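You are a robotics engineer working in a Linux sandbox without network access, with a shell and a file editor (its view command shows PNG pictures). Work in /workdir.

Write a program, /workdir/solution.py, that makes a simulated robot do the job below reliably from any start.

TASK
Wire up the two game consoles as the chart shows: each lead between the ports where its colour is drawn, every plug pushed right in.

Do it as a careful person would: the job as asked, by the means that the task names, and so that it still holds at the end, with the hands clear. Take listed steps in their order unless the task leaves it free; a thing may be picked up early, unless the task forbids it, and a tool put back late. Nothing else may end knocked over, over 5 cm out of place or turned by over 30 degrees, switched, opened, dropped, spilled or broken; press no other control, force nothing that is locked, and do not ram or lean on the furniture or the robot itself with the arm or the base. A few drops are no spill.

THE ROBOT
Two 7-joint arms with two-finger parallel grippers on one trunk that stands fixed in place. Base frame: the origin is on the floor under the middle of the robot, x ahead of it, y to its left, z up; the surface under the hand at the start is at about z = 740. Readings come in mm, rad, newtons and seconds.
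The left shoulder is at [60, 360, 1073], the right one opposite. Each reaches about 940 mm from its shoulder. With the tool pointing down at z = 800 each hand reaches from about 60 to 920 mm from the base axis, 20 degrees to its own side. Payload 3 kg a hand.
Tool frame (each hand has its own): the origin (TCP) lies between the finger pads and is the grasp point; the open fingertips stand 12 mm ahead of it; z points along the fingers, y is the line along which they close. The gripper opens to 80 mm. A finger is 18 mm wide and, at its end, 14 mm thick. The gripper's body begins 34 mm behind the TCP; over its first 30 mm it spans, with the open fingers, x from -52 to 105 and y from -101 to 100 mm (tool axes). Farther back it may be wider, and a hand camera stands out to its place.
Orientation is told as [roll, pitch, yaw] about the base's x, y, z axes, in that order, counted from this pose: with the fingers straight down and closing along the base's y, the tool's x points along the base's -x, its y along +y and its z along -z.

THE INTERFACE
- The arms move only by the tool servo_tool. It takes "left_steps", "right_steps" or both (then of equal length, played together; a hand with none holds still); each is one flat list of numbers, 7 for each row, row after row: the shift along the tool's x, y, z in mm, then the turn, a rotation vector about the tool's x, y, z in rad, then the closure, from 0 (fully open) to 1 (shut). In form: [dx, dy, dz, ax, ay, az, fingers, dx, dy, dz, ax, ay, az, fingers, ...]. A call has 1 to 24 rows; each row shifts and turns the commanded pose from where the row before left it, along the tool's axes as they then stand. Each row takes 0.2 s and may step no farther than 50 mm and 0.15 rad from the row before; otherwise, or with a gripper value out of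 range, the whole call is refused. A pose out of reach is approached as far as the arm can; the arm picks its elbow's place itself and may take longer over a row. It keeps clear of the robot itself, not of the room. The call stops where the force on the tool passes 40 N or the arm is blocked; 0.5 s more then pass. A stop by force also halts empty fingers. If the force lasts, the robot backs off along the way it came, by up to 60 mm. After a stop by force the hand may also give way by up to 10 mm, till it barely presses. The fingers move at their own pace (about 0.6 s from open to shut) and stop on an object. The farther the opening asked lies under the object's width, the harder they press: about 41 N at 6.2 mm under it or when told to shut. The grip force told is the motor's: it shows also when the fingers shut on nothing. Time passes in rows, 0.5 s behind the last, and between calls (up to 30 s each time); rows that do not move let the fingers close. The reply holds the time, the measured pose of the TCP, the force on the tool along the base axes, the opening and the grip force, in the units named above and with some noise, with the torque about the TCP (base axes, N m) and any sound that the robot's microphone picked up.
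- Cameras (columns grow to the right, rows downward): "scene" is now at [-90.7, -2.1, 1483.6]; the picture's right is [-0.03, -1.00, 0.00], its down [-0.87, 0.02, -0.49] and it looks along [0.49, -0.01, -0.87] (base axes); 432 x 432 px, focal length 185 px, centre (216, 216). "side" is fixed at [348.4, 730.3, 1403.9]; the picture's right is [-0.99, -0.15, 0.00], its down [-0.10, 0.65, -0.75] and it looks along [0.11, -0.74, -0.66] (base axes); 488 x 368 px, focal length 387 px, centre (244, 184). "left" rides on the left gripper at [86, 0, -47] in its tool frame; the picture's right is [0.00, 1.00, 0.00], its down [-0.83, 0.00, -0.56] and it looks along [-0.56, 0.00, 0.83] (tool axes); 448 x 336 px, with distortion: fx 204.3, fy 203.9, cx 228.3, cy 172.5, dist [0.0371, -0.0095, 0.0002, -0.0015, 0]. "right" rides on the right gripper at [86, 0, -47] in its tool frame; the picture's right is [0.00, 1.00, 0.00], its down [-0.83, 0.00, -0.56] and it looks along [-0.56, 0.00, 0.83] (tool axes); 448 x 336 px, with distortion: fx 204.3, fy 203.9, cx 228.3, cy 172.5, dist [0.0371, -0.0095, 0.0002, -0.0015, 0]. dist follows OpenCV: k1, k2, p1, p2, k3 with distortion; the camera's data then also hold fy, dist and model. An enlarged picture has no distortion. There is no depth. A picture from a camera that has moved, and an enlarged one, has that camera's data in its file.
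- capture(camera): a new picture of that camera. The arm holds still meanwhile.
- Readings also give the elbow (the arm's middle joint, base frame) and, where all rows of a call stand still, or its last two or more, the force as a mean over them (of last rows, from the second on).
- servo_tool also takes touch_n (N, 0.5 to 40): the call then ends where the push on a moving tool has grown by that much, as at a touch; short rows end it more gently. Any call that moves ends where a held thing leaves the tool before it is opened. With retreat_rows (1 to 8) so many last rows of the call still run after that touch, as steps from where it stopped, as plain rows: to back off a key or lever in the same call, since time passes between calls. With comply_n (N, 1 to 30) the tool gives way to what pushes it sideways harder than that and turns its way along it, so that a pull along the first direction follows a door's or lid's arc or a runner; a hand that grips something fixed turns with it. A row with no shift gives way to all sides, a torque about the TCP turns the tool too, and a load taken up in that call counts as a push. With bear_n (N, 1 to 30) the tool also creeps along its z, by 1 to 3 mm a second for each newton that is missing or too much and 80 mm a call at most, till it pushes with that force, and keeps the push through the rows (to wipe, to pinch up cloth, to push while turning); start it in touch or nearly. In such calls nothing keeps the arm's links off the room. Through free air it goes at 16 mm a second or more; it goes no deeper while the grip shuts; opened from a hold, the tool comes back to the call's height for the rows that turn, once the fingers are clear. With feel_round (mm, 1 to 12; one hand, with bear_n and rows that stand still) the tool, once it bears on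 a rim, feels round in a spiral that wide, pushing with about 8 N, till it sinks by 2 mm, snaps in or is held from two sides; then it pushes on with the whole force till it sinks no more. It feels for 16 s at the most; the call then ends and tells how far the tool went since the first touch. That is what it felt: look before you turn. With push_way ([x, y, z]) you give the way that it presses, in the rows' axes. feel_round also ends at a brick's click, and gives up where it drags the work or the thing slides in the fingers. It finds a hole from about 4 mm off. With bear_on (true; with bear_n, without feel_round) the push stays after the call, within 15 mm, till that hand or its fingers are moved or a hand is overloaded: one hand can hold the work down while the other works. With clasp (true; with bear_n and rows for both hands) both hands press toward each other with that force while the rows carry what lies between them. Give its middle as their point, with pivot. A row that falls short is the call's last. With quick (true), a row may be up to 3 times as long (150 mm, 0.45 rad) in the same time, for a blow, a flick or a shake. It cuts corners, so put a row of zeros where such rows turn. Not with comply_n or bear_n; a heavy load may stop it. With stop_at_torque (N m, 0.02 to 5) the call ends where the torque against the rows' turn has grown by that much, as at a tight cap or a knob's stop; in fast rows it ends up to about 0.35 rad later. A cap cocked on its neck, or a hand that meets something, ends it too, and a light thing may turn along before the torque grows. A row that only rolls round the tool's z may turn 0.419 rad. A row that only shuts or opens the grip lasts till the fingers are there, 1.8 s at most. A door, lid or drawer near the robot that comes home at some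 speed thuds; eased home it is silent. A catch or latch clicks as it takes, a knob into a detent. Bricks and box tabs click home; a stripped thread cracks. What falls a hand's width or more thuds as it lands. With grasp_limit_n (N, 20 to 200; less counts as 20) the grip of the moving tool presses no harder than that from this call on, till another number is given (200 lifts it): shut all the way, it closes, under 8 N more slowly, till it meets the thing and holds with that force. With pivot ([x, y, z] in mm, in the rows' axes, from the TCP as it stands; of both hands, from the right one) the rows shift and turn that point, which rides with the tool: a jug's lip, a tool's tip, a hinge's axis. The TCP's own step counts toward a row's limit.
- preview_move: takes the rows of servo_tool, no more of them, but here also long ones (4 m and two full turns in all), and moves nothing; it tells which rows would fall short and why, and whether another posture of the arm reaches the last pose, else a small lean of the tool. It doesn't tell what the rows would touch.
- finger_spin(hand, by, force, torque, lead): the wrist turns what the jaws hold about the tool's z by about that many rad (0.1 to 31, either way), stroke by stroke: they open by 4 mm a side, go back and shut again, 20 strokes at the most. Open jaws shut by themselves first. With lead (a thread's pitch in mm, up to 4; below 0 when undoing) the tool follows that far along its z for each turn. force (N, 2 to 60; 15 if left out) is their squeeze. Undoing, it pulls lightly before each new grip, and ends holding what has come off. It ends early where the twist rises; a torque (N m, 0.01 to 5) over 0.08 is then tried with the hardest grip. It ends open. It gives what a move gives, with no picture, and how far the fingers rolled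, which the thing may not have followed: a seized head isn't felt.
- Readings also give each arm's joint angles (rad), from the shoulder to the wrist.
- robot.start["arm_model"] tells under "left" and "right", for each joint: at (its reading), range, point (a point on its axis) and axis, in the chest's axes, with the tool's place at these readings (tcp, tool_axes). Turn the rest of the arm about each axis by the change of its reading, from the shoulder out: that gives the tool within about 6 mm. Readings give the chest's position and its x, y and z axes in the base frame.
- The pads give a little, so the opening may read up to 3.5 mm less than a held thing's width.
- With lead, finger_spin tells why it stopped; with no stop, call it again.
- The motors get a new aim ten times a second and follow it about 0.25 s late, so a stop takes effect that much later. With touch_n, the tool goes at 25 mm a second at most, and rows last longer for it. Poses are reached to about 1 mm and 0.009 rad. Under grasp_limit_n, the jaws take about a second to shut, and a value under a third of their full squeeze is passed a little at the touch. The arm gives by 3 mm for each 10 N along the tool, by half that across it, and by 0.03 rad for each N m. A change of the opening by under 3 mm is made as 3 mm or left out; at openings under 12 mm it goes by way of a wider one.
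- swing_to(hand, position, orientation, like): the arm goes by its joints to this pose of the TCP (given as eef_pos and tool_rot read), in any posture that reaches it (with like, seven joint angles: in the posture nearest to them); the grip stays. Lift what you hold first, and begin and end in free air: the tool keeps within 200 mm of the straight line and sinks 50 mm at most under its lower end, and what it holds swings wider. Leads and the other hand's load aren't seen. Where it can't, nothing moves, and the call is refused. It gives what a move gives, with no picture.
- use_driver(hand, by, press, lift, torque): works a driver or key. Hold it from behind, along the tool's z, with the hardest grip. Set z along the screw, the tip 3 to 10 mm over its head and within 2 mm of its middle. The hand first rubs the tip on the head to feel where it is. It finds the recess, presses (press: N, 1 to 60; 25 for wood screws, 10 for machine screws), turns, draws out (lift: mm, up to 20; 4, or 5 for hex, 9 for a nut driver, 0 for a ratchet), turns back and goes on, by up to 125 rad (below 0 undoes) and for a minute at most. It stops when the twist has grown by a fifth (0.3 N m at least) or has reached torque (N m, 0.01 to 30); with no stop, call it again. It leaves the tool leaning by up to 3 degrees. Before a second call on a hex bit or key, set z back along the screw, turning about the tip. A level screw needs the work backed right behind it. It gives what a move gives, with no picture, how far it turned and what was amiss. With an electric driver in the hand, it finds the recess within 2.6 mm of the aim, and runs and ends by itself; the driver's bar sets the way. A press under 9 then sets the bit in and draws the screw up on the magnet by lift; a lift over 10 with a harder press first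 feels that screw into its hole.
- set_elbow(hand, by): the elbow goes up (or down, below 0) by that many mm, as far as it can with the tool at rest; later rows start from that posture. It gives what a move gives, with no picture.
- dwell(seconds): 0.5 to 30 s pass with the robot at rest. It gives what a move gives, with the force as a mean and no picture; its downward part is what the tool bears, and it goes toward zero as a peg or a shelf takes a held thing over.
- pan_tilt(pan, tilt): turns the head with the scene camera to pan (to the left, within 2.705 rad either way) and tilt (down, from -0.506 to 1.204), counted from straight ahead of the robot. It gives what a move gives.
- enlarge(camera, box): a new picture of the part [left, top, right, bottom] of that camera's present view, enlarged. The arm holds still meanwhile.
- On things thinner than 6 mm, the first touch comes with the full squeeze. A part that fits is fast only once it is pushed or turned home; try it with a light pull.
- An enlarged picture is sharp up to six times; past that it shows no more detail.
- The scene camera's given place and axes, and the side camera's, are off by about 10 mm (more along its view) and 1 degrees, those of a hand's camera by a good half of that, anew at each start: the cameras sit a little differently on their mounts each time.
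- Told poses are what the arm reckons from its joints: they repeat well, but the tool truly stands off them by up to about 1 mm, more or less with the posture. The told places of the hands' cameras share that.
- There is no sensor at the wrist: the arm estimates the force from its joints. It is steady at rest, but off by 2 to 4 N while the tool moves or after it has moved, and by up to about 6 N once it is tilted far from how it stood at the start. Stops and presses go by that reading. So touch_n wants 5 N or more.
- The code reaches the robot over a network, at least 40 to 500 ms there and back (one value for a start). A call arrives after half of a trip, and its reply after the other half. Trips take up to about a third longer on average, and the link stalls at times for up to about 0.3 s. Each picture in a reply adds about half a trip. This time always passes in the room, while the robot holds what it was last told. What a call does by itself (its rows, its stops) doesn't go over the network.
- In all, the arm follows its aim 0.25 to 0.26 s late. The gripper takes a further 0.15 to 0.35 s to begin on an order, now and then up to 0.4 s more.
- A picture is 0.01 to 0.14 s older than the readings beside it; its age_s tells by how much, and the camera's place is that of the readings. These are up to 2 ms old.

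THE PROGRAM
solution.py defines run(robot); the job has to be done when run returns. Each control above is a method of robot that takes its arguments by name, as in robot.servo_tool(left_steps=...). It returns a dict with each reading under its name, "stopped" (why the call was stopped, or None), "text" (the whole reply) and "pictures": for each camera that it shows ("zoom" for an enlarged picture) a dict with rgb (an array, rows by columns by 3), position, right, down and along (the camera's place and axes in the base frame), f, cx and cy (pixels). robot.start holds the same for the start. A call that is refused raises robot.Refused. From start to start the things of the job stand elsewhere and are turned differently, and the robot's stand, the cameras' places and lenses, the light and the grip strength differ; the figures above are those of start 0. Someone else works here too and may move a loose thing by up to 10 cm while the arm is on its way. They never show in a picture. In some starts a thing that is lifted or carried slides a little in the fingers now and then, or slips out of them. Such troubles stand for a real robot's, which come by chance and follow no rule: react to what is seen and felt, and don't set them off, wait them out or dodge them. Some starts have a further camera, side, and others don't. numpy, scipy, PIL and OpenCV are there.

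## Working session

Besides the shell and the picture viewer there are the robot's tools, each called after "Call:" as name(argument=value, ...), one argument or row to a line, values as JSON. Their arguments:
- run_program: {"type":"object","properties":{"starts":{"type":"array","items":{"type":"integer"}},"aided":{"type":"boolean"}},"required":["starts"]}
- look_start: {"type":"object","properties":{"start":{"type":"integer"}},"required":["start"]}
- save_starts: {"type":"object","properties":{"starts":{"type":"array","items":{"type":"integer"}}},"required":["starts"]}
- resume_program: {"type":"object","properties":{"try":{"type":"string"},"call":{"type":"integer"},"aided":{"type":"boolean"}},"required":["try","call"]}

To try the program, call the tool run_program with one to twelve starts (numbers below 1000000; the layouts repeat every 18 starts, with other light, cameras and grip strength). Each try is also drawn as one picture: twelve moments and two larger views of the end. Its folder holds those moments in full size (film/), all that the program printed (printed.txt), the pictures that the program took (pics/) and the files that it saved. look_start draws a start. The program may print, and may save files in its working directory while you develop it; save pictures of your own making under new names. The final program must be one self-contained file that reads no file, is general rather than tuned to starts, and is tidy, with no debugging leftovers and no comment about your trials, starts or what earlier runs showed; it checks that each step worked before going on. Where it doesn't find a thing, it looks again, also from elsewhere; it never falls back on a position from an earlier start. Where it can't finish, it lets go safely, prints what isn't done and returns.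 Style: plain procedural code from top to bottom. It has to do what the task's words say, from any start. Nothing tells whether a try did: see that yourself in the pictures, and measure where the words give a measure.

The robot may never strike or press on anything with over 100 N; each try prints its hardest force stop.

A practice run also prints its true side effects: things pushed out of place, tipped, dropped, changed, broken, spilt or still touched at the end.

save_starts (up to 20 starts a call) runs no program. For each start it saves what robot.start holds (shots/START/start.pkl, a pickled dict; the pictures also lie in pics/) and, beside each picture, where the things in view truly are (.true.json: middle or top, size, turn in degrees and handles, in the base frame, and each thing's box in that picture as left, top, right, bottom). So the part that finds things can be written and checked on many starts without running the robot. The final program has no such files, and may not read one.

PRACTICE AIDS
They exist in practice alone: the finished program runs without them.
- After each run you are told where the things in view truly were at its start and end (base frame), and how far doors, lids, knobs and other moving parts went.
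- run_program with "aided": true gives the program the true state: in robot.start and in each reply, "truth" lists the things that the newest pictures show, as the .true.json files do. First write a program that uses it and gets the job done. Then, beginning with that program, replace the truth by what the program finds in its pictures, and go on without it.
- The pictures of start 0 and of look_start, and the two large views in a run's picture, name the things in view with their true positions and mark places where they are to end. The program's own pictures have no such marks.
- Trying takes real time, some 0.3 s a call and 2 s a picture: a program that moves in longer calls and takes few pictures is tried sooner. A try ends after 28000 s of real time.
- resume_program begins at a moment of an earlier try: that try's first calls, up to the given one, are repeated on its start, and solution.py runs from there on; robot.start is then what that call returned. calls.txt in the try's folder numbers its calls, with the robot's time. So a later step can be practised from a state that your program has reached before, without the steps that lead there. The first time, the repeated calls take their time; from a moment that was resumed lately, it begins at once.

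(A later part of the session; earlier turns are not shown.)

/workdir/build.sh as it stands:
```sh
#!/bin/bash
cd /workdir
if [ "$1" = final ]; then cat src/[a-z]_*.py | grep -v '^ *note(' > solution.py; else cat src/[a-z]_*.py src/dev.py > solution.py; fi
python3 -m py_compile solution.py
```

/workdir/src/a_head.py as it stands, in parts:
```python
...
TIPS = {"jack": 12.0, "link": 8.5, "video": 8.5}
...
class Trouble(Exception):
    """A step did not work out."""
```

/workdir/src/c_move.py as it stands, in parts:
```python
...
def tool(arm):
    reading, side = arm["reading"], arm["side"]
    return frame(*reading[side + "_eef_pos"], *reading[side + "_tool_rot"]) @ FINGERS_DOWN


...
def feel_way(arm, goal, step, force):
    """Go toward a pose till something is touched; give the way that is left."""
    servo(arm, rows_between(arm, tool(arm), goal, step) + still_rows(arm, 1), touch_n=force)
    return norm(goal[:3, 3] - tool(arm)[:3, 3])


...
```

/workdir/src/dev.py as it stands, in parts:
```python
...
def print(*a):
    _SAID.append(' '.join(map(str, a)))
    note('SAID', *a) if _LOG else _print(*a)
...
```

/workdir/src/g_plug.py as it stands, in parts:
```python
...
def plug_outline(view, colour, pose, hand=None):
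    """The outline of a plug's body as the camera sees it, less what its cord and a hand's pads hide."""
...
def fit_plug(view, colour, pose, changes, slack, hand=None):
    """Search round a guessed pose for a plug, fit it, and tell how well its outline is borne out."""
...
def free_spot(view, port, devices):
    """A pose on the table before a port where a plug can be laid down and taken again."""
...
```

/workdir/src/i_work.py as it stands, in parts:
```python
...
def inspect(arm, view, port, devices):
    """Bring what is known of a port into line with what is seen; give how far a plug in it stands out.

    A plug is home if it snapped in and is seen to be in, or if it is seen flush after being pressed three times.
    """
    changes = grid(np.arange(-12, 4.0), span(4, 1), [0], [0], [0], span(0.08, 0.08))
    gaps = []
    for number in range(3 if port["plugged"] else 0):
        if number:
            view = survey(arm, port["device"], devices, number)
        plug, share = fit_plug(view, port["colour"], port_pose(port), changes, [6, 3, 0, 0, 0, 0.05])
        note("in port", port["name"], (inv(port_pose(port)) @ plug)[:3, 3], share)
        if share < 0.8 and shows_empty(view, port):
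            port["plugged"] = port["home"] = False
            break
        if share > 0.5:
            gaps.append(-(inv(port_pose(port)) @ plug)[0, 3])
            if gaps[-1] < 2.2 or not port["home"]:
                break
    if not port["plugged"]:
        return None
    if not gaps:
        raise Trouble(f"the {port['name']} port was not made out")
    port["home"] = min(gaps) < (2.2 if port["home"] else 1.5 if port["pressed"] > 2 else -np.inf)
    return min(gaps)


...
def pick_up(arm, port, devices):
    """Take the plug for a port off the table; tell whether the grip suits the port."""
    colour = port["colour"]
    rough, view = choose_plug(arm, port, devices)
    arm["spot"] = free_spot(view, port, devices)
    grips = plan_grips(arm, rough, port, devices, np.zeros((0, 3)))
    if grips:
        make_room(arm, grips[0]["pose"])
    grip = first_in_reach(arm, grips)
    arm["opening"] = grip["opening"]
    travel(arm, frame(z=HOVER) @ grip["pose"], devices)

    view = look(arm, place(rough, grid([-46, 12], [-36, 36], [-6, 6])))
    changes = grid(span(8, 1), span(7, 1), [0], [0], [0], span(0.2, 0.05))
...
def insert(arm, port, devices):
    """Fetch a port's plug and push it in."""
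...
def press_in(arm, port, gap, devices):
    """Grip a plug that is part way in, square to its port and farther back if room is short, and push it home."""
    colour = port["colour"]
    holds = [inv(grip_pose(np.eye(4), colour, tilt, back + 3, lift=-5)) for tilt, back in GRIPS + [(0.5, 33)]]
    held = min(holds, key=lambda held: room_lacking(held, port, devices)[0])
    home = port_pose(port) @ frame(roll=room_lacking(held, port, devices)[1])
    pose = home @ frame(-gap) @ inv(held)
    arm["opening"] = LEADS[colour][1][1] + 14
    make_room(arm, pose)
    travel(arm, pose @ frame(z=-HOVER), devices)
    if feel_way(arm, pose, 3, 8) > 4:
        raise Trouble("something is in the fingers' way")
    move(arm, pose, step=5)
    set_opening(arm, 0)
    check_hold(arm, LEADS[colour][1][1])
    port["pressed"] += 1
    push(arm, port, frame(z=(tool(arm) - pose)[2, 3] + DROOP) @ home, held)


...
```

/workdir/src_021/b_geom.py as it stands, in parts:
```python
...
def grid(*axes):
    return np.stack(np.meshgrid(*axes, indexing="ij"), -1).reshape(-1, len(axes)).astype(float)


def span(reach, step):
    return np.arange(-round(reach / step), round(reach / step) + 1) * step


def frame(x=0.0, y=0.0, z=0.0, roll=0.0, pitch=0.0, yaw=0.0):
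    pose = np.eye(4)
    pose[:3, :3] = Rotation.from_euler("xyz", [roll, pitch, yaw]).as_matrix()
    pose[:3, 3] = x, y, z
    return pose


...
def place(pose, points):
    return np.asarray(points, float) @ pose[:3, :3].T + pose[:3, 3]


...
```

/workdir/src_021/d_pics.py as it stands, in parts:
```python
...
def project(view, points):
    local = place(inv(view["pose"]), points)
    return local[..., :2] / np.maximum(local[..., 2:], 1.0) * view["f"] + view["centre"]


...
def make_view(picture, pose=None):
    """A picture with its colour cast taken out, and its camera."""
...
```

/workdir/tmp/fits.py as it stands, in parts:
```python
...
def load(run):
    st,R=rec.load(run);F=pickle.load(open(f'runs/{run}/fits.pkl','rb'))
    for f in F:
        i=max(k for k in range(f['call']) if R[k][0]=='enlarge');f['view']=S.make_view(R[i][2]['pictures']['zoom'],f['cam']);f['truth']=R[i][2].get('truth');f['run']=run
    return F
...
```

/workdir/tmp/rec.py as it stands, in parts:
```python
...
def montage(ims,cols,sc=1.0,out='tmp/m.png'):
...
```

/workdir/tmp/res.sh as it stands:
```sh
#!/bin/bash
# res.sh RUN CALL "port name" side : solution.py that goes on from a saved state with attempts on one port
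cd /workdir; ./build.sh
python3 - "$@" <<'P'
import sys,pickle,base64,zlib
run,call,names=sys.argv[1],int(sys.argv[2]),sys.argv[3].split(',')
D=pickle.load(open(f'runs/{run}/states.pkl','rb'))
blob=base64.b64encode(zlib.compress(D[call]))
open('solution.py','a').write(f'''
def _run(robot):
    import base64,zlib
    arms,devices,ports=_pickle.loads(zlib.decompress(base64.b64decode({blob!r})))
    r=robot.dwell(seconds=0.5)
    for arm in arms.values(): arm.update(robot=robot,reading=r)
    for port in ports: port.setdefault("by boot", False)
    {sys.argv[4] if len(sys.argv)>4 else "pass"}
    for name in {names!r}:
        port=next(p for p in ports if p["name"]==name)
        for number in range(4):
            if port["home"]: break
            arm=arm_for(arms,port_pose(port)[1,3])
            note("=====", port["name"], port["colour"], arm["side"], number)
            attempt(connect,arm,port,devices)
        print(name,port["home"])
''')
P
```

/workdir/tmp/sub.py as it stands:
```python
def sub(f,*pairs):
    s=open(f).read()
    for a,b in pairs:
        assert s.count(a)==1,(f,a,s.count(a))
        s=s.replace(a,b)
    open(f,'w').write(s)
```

```bash
cd /workdir && cut -c1-170 runs/031_start320/log.txt | head -90
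```

```text
[1] ===== grey console LINK green left 0
[3] front grey console [716.77 352.87] 0.11 0.50 1.00
[3] lettering grey console [716.03 352.79] 0.11 0.98
[3] in port grey console LINK [-10.89   1.7    0.  ] 0.71
[3] ports grey console LINK 0.50 1.60 0.21 0.00
[8]   push [-10.67   0.12  -0.84] 3.01 [-2.9 -1.2  0.8] 0.00 0.11
[9]   push [-10.58   0.11  -0.89] 5.04 [-4.9 -1.6  0. ] 0.50 0.11
[10]   push [-10.49   0.09  -0.95] 10.89 [-10.8  -1.4   1.5] 1.00 0.11
[11]   push [-9.92 -0.09 -1.59] 12.46 [-12.4  -1.2   1. ] 1.50 0.11
[12]   push [-9.63 -0.11 -1.84] 15.71 [-15.7  -0.9   1.6] 2.00 0.11
[13]   push [-9.55 -0.22 -2.  ] 18.46 [-18.5  -0.6   0.8] 2.00 0.11
[14]   push [-9.06 -0.32 -2.74] 19.71 [-19.7  -1.2   0. ] 2.00 0.11
[15]   push [-8.6  -0.61 -3.43] 24.69 [-24.7  -1.2  -0.4] 2.00 0.11
[16]   push [-8.39 -0.49 -3.53] 21.58 [-21.6  -1.   -2.2] 2.80 0.11
[17]   push [-7.91  0.37 -3.49] 23.04 [-23.2   0.2  -1.9] 3.60 0.11
[18]   push [-7.72  0.28 -3.69] 26.63 [-26.8   0.1   0.6] 2.80 0.11
[19]   push [-6.89  0.55 -3.87] 24.60 [-24.7  -0.4  -0.1] 2.00 0.11
[20]   push [-6.68  0.51 -4.13] 25.17 [-25.3  -0.2   1.2] 1.20 0.11
[21]   push [-6.58  0.52 -4.13] 24.99 [-25.1  -0.3   0.3] 2.00 0.11
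[22]   push [-6.5   0.5  -4.09] 23.71 [-23.8  -0.5  -1.7] 2.80 0.11
[23]   push [-5.64  1.   -3.49] 23.09 [-23.3   0.7  -2.2] 3.60 0.11
[24]   push [-5.35  0.96 -3.54] 24.77 [-25.1   1.7  -1.9] 4.40 0.11
[25]   eased [-5.22  1.48  0.57] [-1.5  3.6 -6.8]
[29] front grey console [717.49 352.96] 0.10 0.46 0.93
[29] lettering grey console [716.56 354.61] 0.09 0.98
[29] in port grey console LINK [-12.08   2.08   0.  ] 0.59
[29] ports grey console LINK 0.50 2.00 0.20 0.00
[29] SAID At the grey console LINK: the plug in the grey console LINK port is not home.
[29] TROUBLE the plug in the grey console LINK port is not home
[29] ===== grey console LINK green left 1
[31] front grey console [717.46 354.66] 0.11 0.50 0.98
[31] lettering grey console [716.69 354.82] 0.10 0.98
[31] in port grey console LINK [-12.08   2.23   0.  ] 0.56
[31] ports grey console LINK 0.50 1.60 0.20 0.00
[36]   push [-12.14   0.34  -0.82] 2.84 [-2.9  0.5  0.5] 0.00 0.10
[37]   push [-11.85   0.41  -0.69] 4.71 [-4.7 -0.3  0.2] 0.49 0.10
[38]   push [-11.74   0.46  -0.79] 9.44 [-9.3 -1.9  1. ] 0.90 0.10
[39]   push [-11.12  -0.2   -1.27] 13.35 [-13.1  -3.2   0.1] 1.38 0.10
[40]   push [-11.03  -0.21  -1.34] 17.11 [-16.9  -3.    0.2] 1.88 0.10
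[41]   push [-10.64  -0.25  -1.88] 17.68 [-17.5  -2.7   0.2] 2.38 0.10
[42]   push [-10.13  -0.09  -2.4 ] 19.02 [-19.   -1.1  -1.5] 2.38 0.10
[43]   push [-9.64 -0.14 -2.94] 19.81 [-19.7  -2.1  -1.5] 2.38 0.10
[44]   push [-7.34  0.64 -3.18] 19.68 [-19.6  -1.8   0.4] 2.38 0.10
[45]   push [-7.05  0.71 -3.49] 22.15 [-22.1  -1.6  -1. ] 2.38 0.10
[46]   push [-5.6   1.13 -3.09] 21.54 [-21.5  -1.5  -1.2] 3.18 0.10
[47]   push [-4.96  0.37 -2.83] 22.87 [-22.8  -1.8  -0.2] 3.18 0.09
[48]   push [-4.51  0.93 -2.85] 23.29 [-23.2  -2.   -0.4] 3.98 0.09
[49]   push [-4.41  0.92 -2.95] 25.11 [-25.1  -1.3   1. ] 3.18 0.09
[50]   push [-4.31  0.91 -3.05] 24.82 [-24.8  -1.4   1. ] 2.38 0.09
[51]   push [-3.83  0.67 -3.23] 25.19 [-25.2  -1.    2.2] 1.58 0.09
[52]   push [-3.73  0.66 -3.23] 22.21 [-22.2  -1.1   0.2] 2.38 0.09
[53]   push [-3.64  0.63 -3.19] 24.20 [-24.2  -1.1  -0.6] 3.18 0.09
[54]   push [-3.54  0.72 -3.24] 23.32 [-23.3  -1.3  -2.8] 3.98 0.09
[55]   push [-3.44  0.71 -3.14] 26.50 [-26.5  -1.2  -2.1] 4.78 0.09
[56]   eased [-3.68  0.67  2.53] [-1.7  1.1 -7.8]
[60] front grey console [718.62 356.1 ] 0.09 0.48 0.96
[60] lettering grey console [717.76 357.28] 0.09 0.98
[60] in port grey console LINK [-12.69   3.03   0.  ] 0.52
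[60] ports grey console LINK 0.50 1.60 0.22 0.00
[60] SAID At the grey console LINK: the plug in the grey console LINK port is not home.
[60] TROUBLE the plug in the grey console LINK port is not home
[60] ===== grey console LINK green left 2
[62] front grey console [717.9  357.28] 0.09 0.49 0.98
[62] lettering grey console [717.13 357.46] 0.09 0.99
[62] in port grey console LINK [-12.72   3.02   0.  ] 0.50
[62] ports grey console LINK 0.50 1.60 0.22 0.00
[64] front grey console [718.35 357.57] 0.09 0.46 0.92
[64] lettering grey console [717.04 358.2 ] 0.07 0.49
[64] SAID Looking again: the lettering of the grey console was not found.
[66] front grey console [717.8  357.53] 0.09 0.50 1.00
[66] lettering grey console [717.05 357.46] 0.09 0.98
[66] in port grey console LINK [-13.21   2.29   0.  ] 0.63
[66] ports grey console LINK 0.50 1.60 0.21 0.00
[71]   push [-12.27   0.36  -0.99] 2.49 [-2.5  0.   0.9] 0.00 0.09
[72]   push [-11.98   0.34  -0.97] 4.05 [-4.1  0.4  1.3] 0.50 0.09
[73]   push [-11.9    0.23  -0.99] 7.75 [-7.8  0.3  1.3] 1.00 0.09
[74]   push [-11.13  -0.08  -0.98] 11.33 [-11.3  -0.8   1.2] 1.50 0.09
[75]   push [-10.42   0.16  -1.32] 13.15 [-13.1  -1.1   1. ] 2.00 0.09
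[76]   push [-10.12   0.23  -1.74] 17.27 [-17.3  -0.4   1. ] 2.00 0.09
[77]   push [-9.93  0.11 -2.39] 18.19 [-18.2  -0.7   1.1] 2.00 0.09
[78]   push [-8.54  0.19 -3.25] 18.48 [-18.5  -0.6  -1. ] 2.00 0.09
[79]   push [-7.34  0.19 -3.29] 19.26 [-19.3  -0.4  -1. ] 2.00 0.09
[80]   push [-5.74  0.15 -3.39] 19.06 [-19.1  -0.3  -1.9] 2.00 0.09
[81]   push [-4.91  0.38 -3.99] 18.92 [-19.    0.1  -1.9] 2.00 0.09
[82]   push [-4.62  0.35 -4.04] 19.62 [-19.8   1.3  -2.1] 2.00 0.09
[83]   push [-3.24  0.23 -3.88] 24.04 [-24.1  -0.3  -1.3] 2.00 0.09
[84]   push [-3.14  0.33 -3.62] 23.73 [-23.8  -0.2  -2.5] 2.80 0.09
[85]   push [-2.92  0.52 -3.42] 23.83 [-23.9  -0.2  -2.5] 3.60 0.09
[86]   push [-0.47  0.85 -2.44] 22.53 [-22.7   1.   -1.7] 2.80 0.09
[87]   push [-0.37  0.88 -2.44] 26.07 [-26.3   1.6  -0.6] 2.00 0.09
```

```bash
cd /workdir && cut -c1-170 runs/031_start320/log.txt | tail -22; python -c "
from PIL import Image
import glob
z=sorted(glob.glob('runs/029_start320/pics/*_zoom.png'))
print([f[-12:-9] for f in z[-42:]])
fs=[z[k] for k in (-22,-19,-16,-13,-10,-9,-8,-7)]
W=Image.new('RGB',(448*4,333*2))
for k,f in enumerate(fs):
    i=Image.open(f).convert('RGB').rotate(180)
    W.paste(i.resize((448,333)),(448*(k%4),333*(k//4)))
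W.save('tmp/m.png'); print(fs)
"; tail -75 runs/029_start320/calls.txt | awk '{printf "%s:%s ",$1,substr($4,1,3)}'
```

```text
[121]   push [-4.78  0.59 -1.84] 15.00 [-14.9  -1.9  -3.1] 2.46 0.08
[122]   push [-4.19  0.74 -2.23] 19.64 [-19.6  -1.3  -1.3] 2.46 0.08
[123]   push [-3.5   0.68 -2.77] 20.72 [-20.7  -1.1  -3.2] 2.46 0.08
[124]   push [-2.6   0.61 -2.87] 20.27 [-20.2  -1.7  -3. ] 2.46 0.08
[125]   push [-1.6   0.53 -3.27] 23.39 [-23.4  -0.8  -2.3] 2.46 0.08
[126]   push [-1.32  0.51 -3.24] 25.68 [-25.7  -0.8  -3.1] 3.26 0.08
[127]   push [-1.11  0.59 -2.74] 21.21 [-21.2  -1.   -4.1] 4.06 0.08
[128]   push [-1.01  0.58 -3.14] 24.56 [-24.5  -1.7  -2.9] 3.26 0.08
[129]   push [-0.7   0.55 -3.09] 25.83 [-25.8  -1.4  -0.3] 2.46 0.08
[130]   push [-0.7   0.55 -3.09] 25.83 [-25.8  -1.4  -0.2] 1.66 0.08
[131]   push [-0.6   0.55 -3.09] 25.73 [-25.7  -1.4  -0.3] 2.46 0.08
[132]   push [-0.61  0.55 -3.14] 25.25 [-25.2  -1.6  -1.9] 3.26 0.08
[133]   push [-0.61  0.75 -2.38] 25.50 [-25.5  -1.   -3.3] 4.06 0.08
[134]   push [-0.51  0.79 -1.88] 25.55 [-25.6  -0.4  -4.5] 4.86 0.08
[135]   eased [-0.88 -0.03  2.85] [ 0.6  0.5 -7.1]
[139] front grey console [719.15 358.34] 0.08 0.50 1.00
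[139] lettering grey console [718.33 359.28] 0.08 0.98
[139] in port grey console LINK [-1.96 -1.44  0.  ] 0.19
[139] ports grey console LINK -0.50 0.40 0.30 0.00
[139] SAID At the grey console LINK: the plug in the grey console LINK port is not home.
[139] TROUBLE the plug in the grey console LINK port is not home
[139] SAID grey console LINK False
['506', '509', '518', '539', '541', '543', '546', '554', '577', '579', '581', '583', '586', '588', '591', '616', '619', '643', '647', '671', '674', '700', '703', '705', '708', '711', '713', '715', '741', '743', '767', '770', '795', '798', '825', '828', '830', '832', '835', '837', '839', '857']
['runs/029_start320/pics/674_zoom.png', 'runs/029_start320/pics/705_zoom.png', 'runs/029_start320/pics/713_zoom.png', 'runs/029_start320/pics/743_zoom.png', 'runs/029_start320/pics/795_zoom.png', 'runs/029_start320/pics/798_zoom.png', 'runs/029_start320/pics/825_zoom.png', 'runs/029_start320/pics/828_zoom.png']
719:ser 720:ser 721:ser 722:ser 723:ser 724:ser 725:ser 726:ser 727:ser 728:ser 729:ser 730:ser 731:ser 732:enl 733:ser 734:ser 735:enl 736:ser 737:ser 738:ser 739:ser 740:ser 741:ser 742:ser 743:ser 744:ser 745:ser 746:ser 747:ser 748:ser 749:ser 750:ser 751:ser 752:ser 753:ser 754:ser 755:ser 756:ser 757:ser 758:ser 759:ser 760:ser 761:enl 762:ser 763:ser 764:enl 765:ser 766:enl 767:ser 768:enl 769:ser 770:ser 771:enl 772:ser 773:enl 774:ser 775:enl 776:ser 777:ser 778:ser 779:ser 780:ser 781:ser 782:ser 783:ser 784:ser 785:ser 786:ser 787:ser 788:ser 789:ser 790:ser 791:ser 792:enl 793:ser 
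```

View /workdir/tmp/m.png

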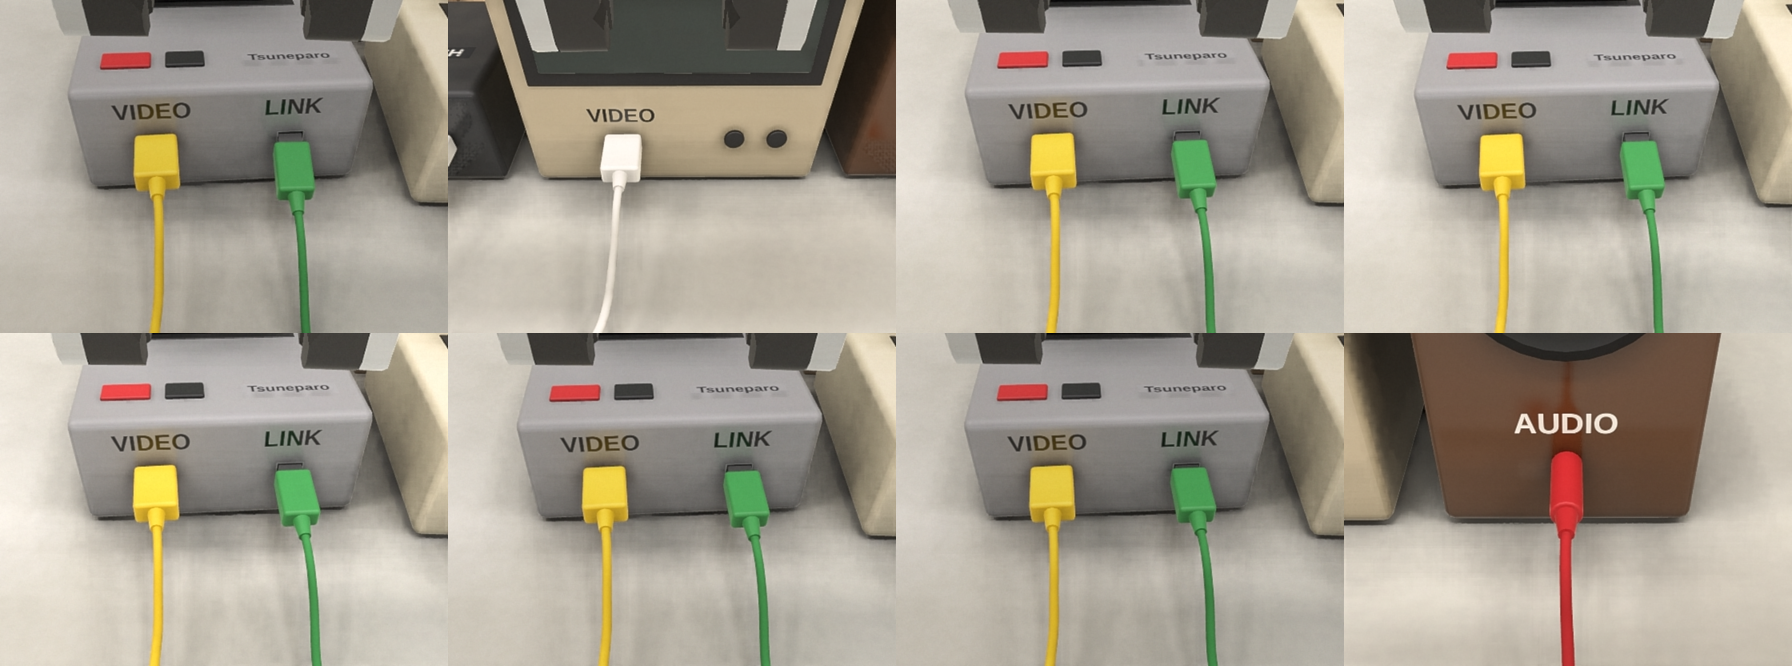

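```bash
cd /workdir && cat > tmp/droop.py <<'E'
import sys,pickle
sys.path[:0]=['/workdir','/workdir/tmp']
import numpy as np, solution as S, rec, cv2
np.set_printoptions(precision=2,suppress=True,linewidth=170)
def items(run):
    st,R=rec.load(run)[:2]
    for f in pickle.load(open(f'runs/{run}/fits.pkl','rb')):
        if f['hand'] is None and f['pose'][2,3]>760:
            yield f,S.make_view(R[f['call']-1][2]['pictures']['zoom'],f['cam'])
def fit(v,colour,port):
    best=None
    ch=S.grid(np.arange(-12,4.0),S.span(3,1),[0],[0],-np.arange(0,0.45,0.07),S.span(0.16,0.08))
    ch[:,2]=-ch[:,0]*np.sin(ch[:,4])
    plug,share=S.fit_plug(v,colour,port,ch,[6,3,1,0,0.2,0.1])
    d=np.linalg.inv(port)@plug
    return plug,np.r_[d[:3,3],S.Rotation.from_matrix(d[:3,:3]).as_euler('xyz')[1:]],share
if __name__=='__main__':
    ims=[]
    for f,v in items(sys.argv[1]):
        plug,c,share=fit(v,f['colour'],f['pose'])
        old=np.linalg.inv(f['pose'])@f['out'][0]
        print(f['call'],f['colour'],'old',old[:3,3],round(f['out'][1],2),'new',c,round(share,2))
        im=np.clip(v['rgb'],0,255).astype('u1'); k=4
        m=S.project(v,S.place(f['pose'],[-15,0,0]))
        im=cv2.resize(im,None,fx=k,fy=k,interpolation=cv2.INTER_CUBIC)
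        for p in (S.project(v,S.place(plug,S.plug_outline(v,f['colour'],plug)[0]))+0.5)*k: cv2.circle(im,(int(p[0]),int(p[1])),1,(255,0,0),-1)
        x,y=((m+0.5)*k).astype(int); ims.append((str(f['call']),im[max(y-200,0):y+200,max(x-130,0):x+130],True))
    rec.montage(ims[:6],6,1.0)
E
python tmp/droop.py 030_start320 | head -20; python tmp/droop.py 031_start320
```

```text
68 green old [-0.08 -0.19  0.  ] 0.99 new [-0.54 -0.07  0.34  0.    0.  ] 0.99
100 green old [ 0.08 -0.31  0.  ] 1.0 new [ 0.18 -0.29 -0.16  0.01  0.  ] 1.0
132 blue old [ 0.38 -0.27  0.  ] 1.0 new [ 0.32 -0.27 -0.07  0.01 -0.01] 1.0
164 blue old [ 0.2  -0.44  0.  ] 0.98 new [ 0.04 -0.52  0.19 -0.01 -0.01] 0.98
196 white old [-0.24 -0.15  0.  ] 0.69 new [-0.41  0.42  0.26 -0.04  0.05] 0.82
226 white old [-0.09  0.78  0.  ] 0.97 new [-0.29  0.66  0.39 -0.02 -0.03] 0.97
260 yellow old [0.74 0.16 0.  ] 1.0 new [0.31 0.15 0.28 0.01 0.  ] 1.0
292 yellow old [0.84 0.39 0.  ] 1.0 new [ 0.65  0.33  0.28 -0.01 -0.02] 1.0
328 red old [0.25 0.16 0.  ] 1.0 new [-0.1   0.17  0.16  0.02 -0.03] 1.0
367 red old [ 1.86 -0.09  0.  ] 1.0 new [ 1.   -0.09  0.55  0.01  0.  ] 1.0
369 red old [ 1.97 -0.08  0.  ] 1.0 new [ 1.06 -0.08  0.56  0.02  0.01] 1.0
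371 white old [0.07 0.73 0.  ] 1.0 new [-0.17  0.57  0.43 -0.02 -0.04] 1.0
373 blue old [-0.45 -0.12  0.  ] 0.98 new [-0.45 -0.14  0.19 -0.03 -0.01] 0.98
373 yellow old [-0.1   0.33  0.  ] 1.0 new [-0.17  0.27  0.26 -0.03 -0.02] 1.0
373 red old [-0.08  0.23  0.  ] 1.0 new [-0.32  0.25  0.16  0.   -0.01] 1.0
373 white old [-0.86  0.5   0.  ] 0.73 new [-0.77  0.21  0.22 -0.07  0.03] 0.76
376 green old [-0.34 -0.41  0.  ] 0.99 new [ 0.16 -0.32 -0.31 -0.01  0.01] 0.99
376 blue old [ 0.11 -0.29  0.  ] 1.0 new [ 0.39 -0.31 -0.26  0.   -0.  ] 1.0
378 yellow old [ 0.38 -0.09  0.  ] 1.0 new [ 0.09 -0.08  0.28 -0.    0.01] 1.0
378 green old [-0.38  0.2   0.  ] 1.0 new [-0.44  0.25  0.24 -0.01 -0.02] 1.0
3 green old [-10.89   1.7    0.  ] 0.71 new [-10.3    1.31  -0.72   0.06  -0.11] 0.81
29 green old [-12.08   2.08   0.  ] 0.59 new [-11.21   1.49  -0.84   0.03  -0.11] 0.77
31 green old [-12.08   2.23   0.  ] 0.56 new [-11.23   1.38  -0.82   0.02  -0.12] 0.78
60 green old [-12.69   3.03   0.  ] 0.52 new [-11.87   2.    -0.95   0.03  -0.18] 0.79
62 green old [-12.72   3.02   0.  ] 0.5 new [-12.02   2.    -0.88   0.04  -0.18] 0.75
66 green old [-13.21   2.29   0.  ] 0.63 new [-12.19   1.9   -0.89   0.02  -0.13] 0.93
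97 green old [-12.9    3.21   0.  ] 0.48 new [-12.1    2.09  -0.86   0.02  -0.16] 0.73
101 green old [-13.54   2.32   0.  ] 0.69 new [-12.34   1.79  -1.     0.02  -0.14] 0.87
103 green old [-12.86   3.31   0.  ] 0.48 new [-12.08   2.17  -0.87   0.02  -0.17] 0.72
107 green old [-13.48   2.53   0.  ] 0.71 new [-12.27   1.99  -0.98   0.02  -0.13] 0.9
139 green old [-1.96 -1.44  0.  ] 0.19 new [-1.85 -1.43 -0.02 -0.01  0.  ] 0.19
```

View /workdir/tmp/m.png

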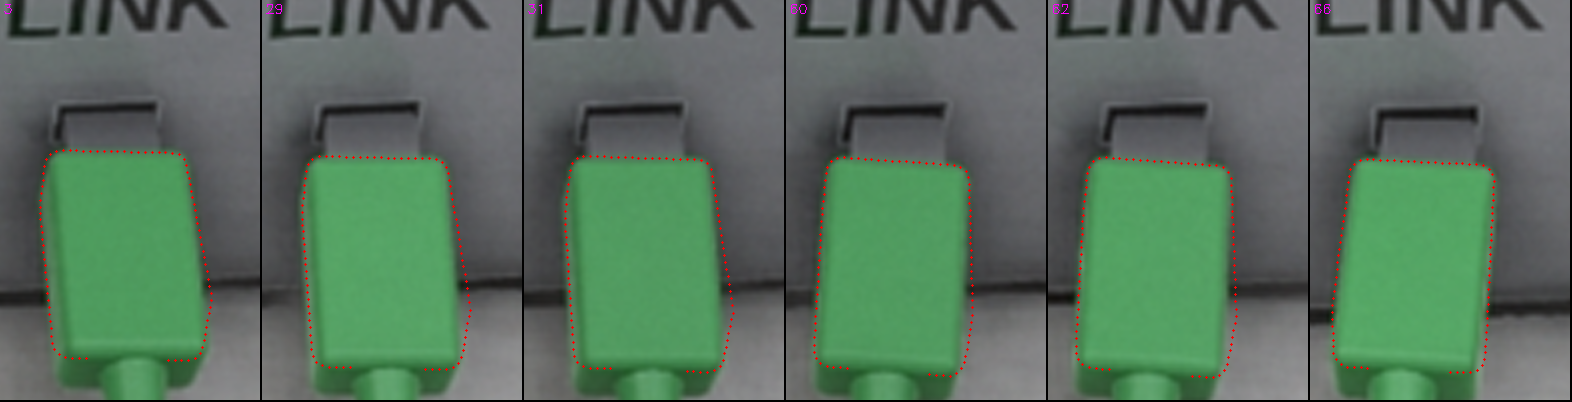

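```bash
cd /workdir && python - <<'E'
import sys; sys.path.insert(0,'tmp')
from sub import sub
sub('src/i_work.py',
('''    changes = grid(np.arange(-12, 4.0), span(4, 1), [0], [0], [0], span(0.08, 0.08))
''','''    changes = grid(np.arange(-4 - round(TIPS[port["kind"]]), 4), span(4, 1), [0], [0], [0], span(0.08, 0.08))
'''),
('''    arm["spot"] = free_spot(view, port, devices)
''','''    arm["spot"] = port["spot"] = free_spot(view, port, devices)
'''),
('''    """Grip a plug that is part way in, square to its port and farther back if room is short, and push it home."""
''','''    """Grip a plug that is part way in, square to its port and farther back if room is short, and push it home.

    One whose tip only rests at the port's mouth would be pushed against the rim, so it is drawn away instead.
    """
'''),
('''    port["pressed"] += 1
''','''    if gap > TIPS[port["kind"]] and feel_way(arm, frame(*(-15 * home[:3, 0])) @ tool(arm), 2, 7) < 3:
        port["plugged"], port["pressed"] = False, 0
        arm["held"], arm["spot"] = held, port["spot"]
        raise Trouble(f"the {colour} plug rested at the port's mouth and has to be taken anew")
    port["pressed"] += 1
'''))
E
tmp/res.sh 030_start320 68 "grey console LINK" 'ports[1]["home"]=False; ports[1]["spot"]=arms["left"]["spot"]'
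```

```text
(no output)
```

Call:
resume_program(
  try="029_start320",
  call=77,
  aided=false,
)

```text
start 320: the program ran to its end; ended at 210 s after 43 calls; force stops 0; side effects: none; picture: runs/032_start320/film.png
truly, at the start (base frame, mm): yellow lead middle [478.0, 183.0, 742.0]; yellow plug middle [632.0, 369.0, 746.0], turned -93.0 degrees; yellow plug middle [608.0, -20.0, 746.0], turned -93.0 degrees; green lead middle [460.0, 263.0, 745.0]; green plug middle [549.0, 294.0, 745.0], turned -103.0 degrees; green plug middle [537.0, 199.0, 745.0], turned -101.0 degrees; blue lead middle [501.0, 70.0, 743.0]; blue plug middle [578.0, 127.0, 746.0], turned -82.0 degrees; blue plug middle [590.0, 35.0, 746.0], turned -82.0 degrees; red lead middle [529.0, -223.0, 743.0]; red plug middle [675.0, -51.0, 746.0], turned -89.0 degrees; red plug middle [667.0, -410.0, 746.0], turned -93.0 degrees; white lead middle [529.0, -141.0, 744.0]; white plug middle [630.0, -125.0, 746.0], turned -115.0 degrees; white plug middle [583.0, -226.0, 746.0], turned -115.0 degrees; small monitor middle [825.0, -268.0, 841.0], turned -90.0 degrees
truly, at the end (base frame, mm): yellow lead middle [478.0, 183.0, 742.0]; yellow plug middle [632.0, 369.0, 746.0], turned -93.0 degrees; yellow plug middle [608.0, -20.0, 746.0], turned -93.0 degrees; green lead middle [577.0, 291.0, 754.0]; green plug middle [705.0, 316.0, 774.0], turned -84.0 degrees; green plug middle [557.0, 179.0, 745.0], turned -156.0 degrees; blue lead middle [501.0, 70.0, 743.0]; blue plug middle [578.0, 127.0, 746.0], turned -82.0 degrees; blue plug middle [590.0, 35.0, 746.0], turned -82.0 degrees; red lead middle [529.0, -223.0, 743.0]; red plug middle [675.0, -51.0, 746.0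], turned -89.0 degrees; red plug middle [667.0, -410.0, 746.0], turned -93.0 degrees; white lead middle [529.0, -141.0, 744.0]; white plug middle [630.0, -125.0, 746.0], turned -115.0 degrees; white plug middle [583.0, -226.0, 746.0], turned -115.0 degrees; grey console middle [803.0, 361.0, 790.0], turned -84.0 degrees
1 remarks; ['grey console LINK True']
```

```bash
cd /workdir && cut -c1-170 runs/032_start320/log.txt | head -70
```

```text
[1] ===== grey console LINK green left 0
[3] front grey console [716.75 352.87] 0.11 0.50 1.00
[3] lettering grey console [716.01 352.79] 0.11 0.98
[3] in port grey console LINK [-10.87   1.65   0.  ] 0.71
[3] ports grey console LINK 0.50 1.60 0.21 0.00
[8] SAID At the grey console LINK: the green plug rested at the port's mouth and has to be taken anew.
[8] TROUBLE the green plug rested at the port's mouth and has to be taken anew
[10] STOPPED servo_tool stopped in row 11 (left hand): the force on the tool changed by as much as was asked; the commanded pose now lies on the row's line, as far along 
[12] ===== grey console LINK green left 1
[14] front grey console [716.6  352.84] 0.11 0.50 1.00
[14] ports grey console VIDEO -1.00 -0.40 0.30 0.05
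[16] loose green [665.31 301.76] -0.26 0.98
[16] loose green [561.95 167.75] -0.92 0.97
[19] hover green [663.85 303.43] -0.26 [-1.84  1.23] 1.00 spot [664.32 258.45]
[20] grip 0.10 0.29 29.00 [-17.52   0.    10.74] True
[23] closed 17.2 29.1 -0.24 [0.4 0.1 0.2]
[27] held green [ 0.26  0.   -1.26] [-0.   -0.62 -0.06] 1.00 lack 0 roll 0.00 win -4.35 11.14
[27] port grey console LINK [ 0.    0.55 -0.42] [720.04 317.61 772.88] 0.50 1.00
[32] lined [-9.74  0.69 -0.06] [-1.6  0.7 -0.9] [ 0.11  0.67 -0.03  1.94 -0.    0.44  0.19]
[33]   push [-6.82 -0.16 -0.18] 2.24 [-2.2 -0.5 -0.1] 0.00 0.11
[34]   push [-5.62 -0.21  0.12] 4.87 [-4.7 -1.8  0.7] 0.11 0.11
[35]   push [-4.83 -0.2  -0.02] 5.51 [-5.4 -1.3  1.7] 0.11 0.11
[36]   push [-4.62 -0.12 -0.02] 7.80 [-7.7 -1.3  2.5] 0.12 0.11
[37]   push [-3.74 -0.14  0.05] 9.67 [-9.6 -1.2  3.1] 0.13 0.11
[38] heard: snap
[38]   push [-0.6  -0.18 -0.02] 7.96 [-7.9 -1.   0.6] 0.13 0.11
[39]   eased [-0.57 -0.18 -0.06] [ 0.3 -0.4 -1.3]
[43] front grey console [717.01 351.94] 0.11 0.49 1.00
[43] lettering grey console [716.18 352.59] 0.11 0.97
[43] in port grey console LINK [ 0.37 -0.07  0.  ] 0.99
[43] SAID grey console LINK True
```

```bash
cd /workdir && ./build.sh final && awk 'length>120' solution.py; grep -nE "note\(|truth|open\(|pickle" solution.py; diff solution.py tmp/solution_029.py; cp solution.py tmp/solution_033.py
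```

```text
875c875
<     changes = grid(np.arange(-4 - round(TIPS[port["kind"]]), 4), span(4, 1), [0], [0], [0], span(0.08, 0.08))
---
>     changes = grid(np.arange(-12, 4.0), span(4, 1), [0], [0], [0], span(0.08, 0.08))
937c937
<     arm["spot"] = port["spot"] = free_spot(view, port, devices)
---
>     arm["spot"] = free_spot(view, port, devices)
1075,1078c1075
<     """Grip a plug that is part way in, square to its port and farther back if room is short, and push it home.
< 
<     One whose tip only rests at the port's mouth would be pushed against the rim, so it is drawn away instead.
<     """
---
>     """Grip a plug that is part way in, square to its port and farther back if room is short, and push it home."""
1092,1095d1088
<     if gap > TIPS[port["kind"]] and feel_way(arm, frame(*(-15 * home[:3, 0])) @ tool(arm), 2, 7) < 3:
<         port["plugged"], port["pressed"] = False, 0
<         arm["held"], arm["spot"] = held, port["spot"]
<         raise Trouble(f"the {colour} plug rested at the port's mouth and has to be taken anew")
```

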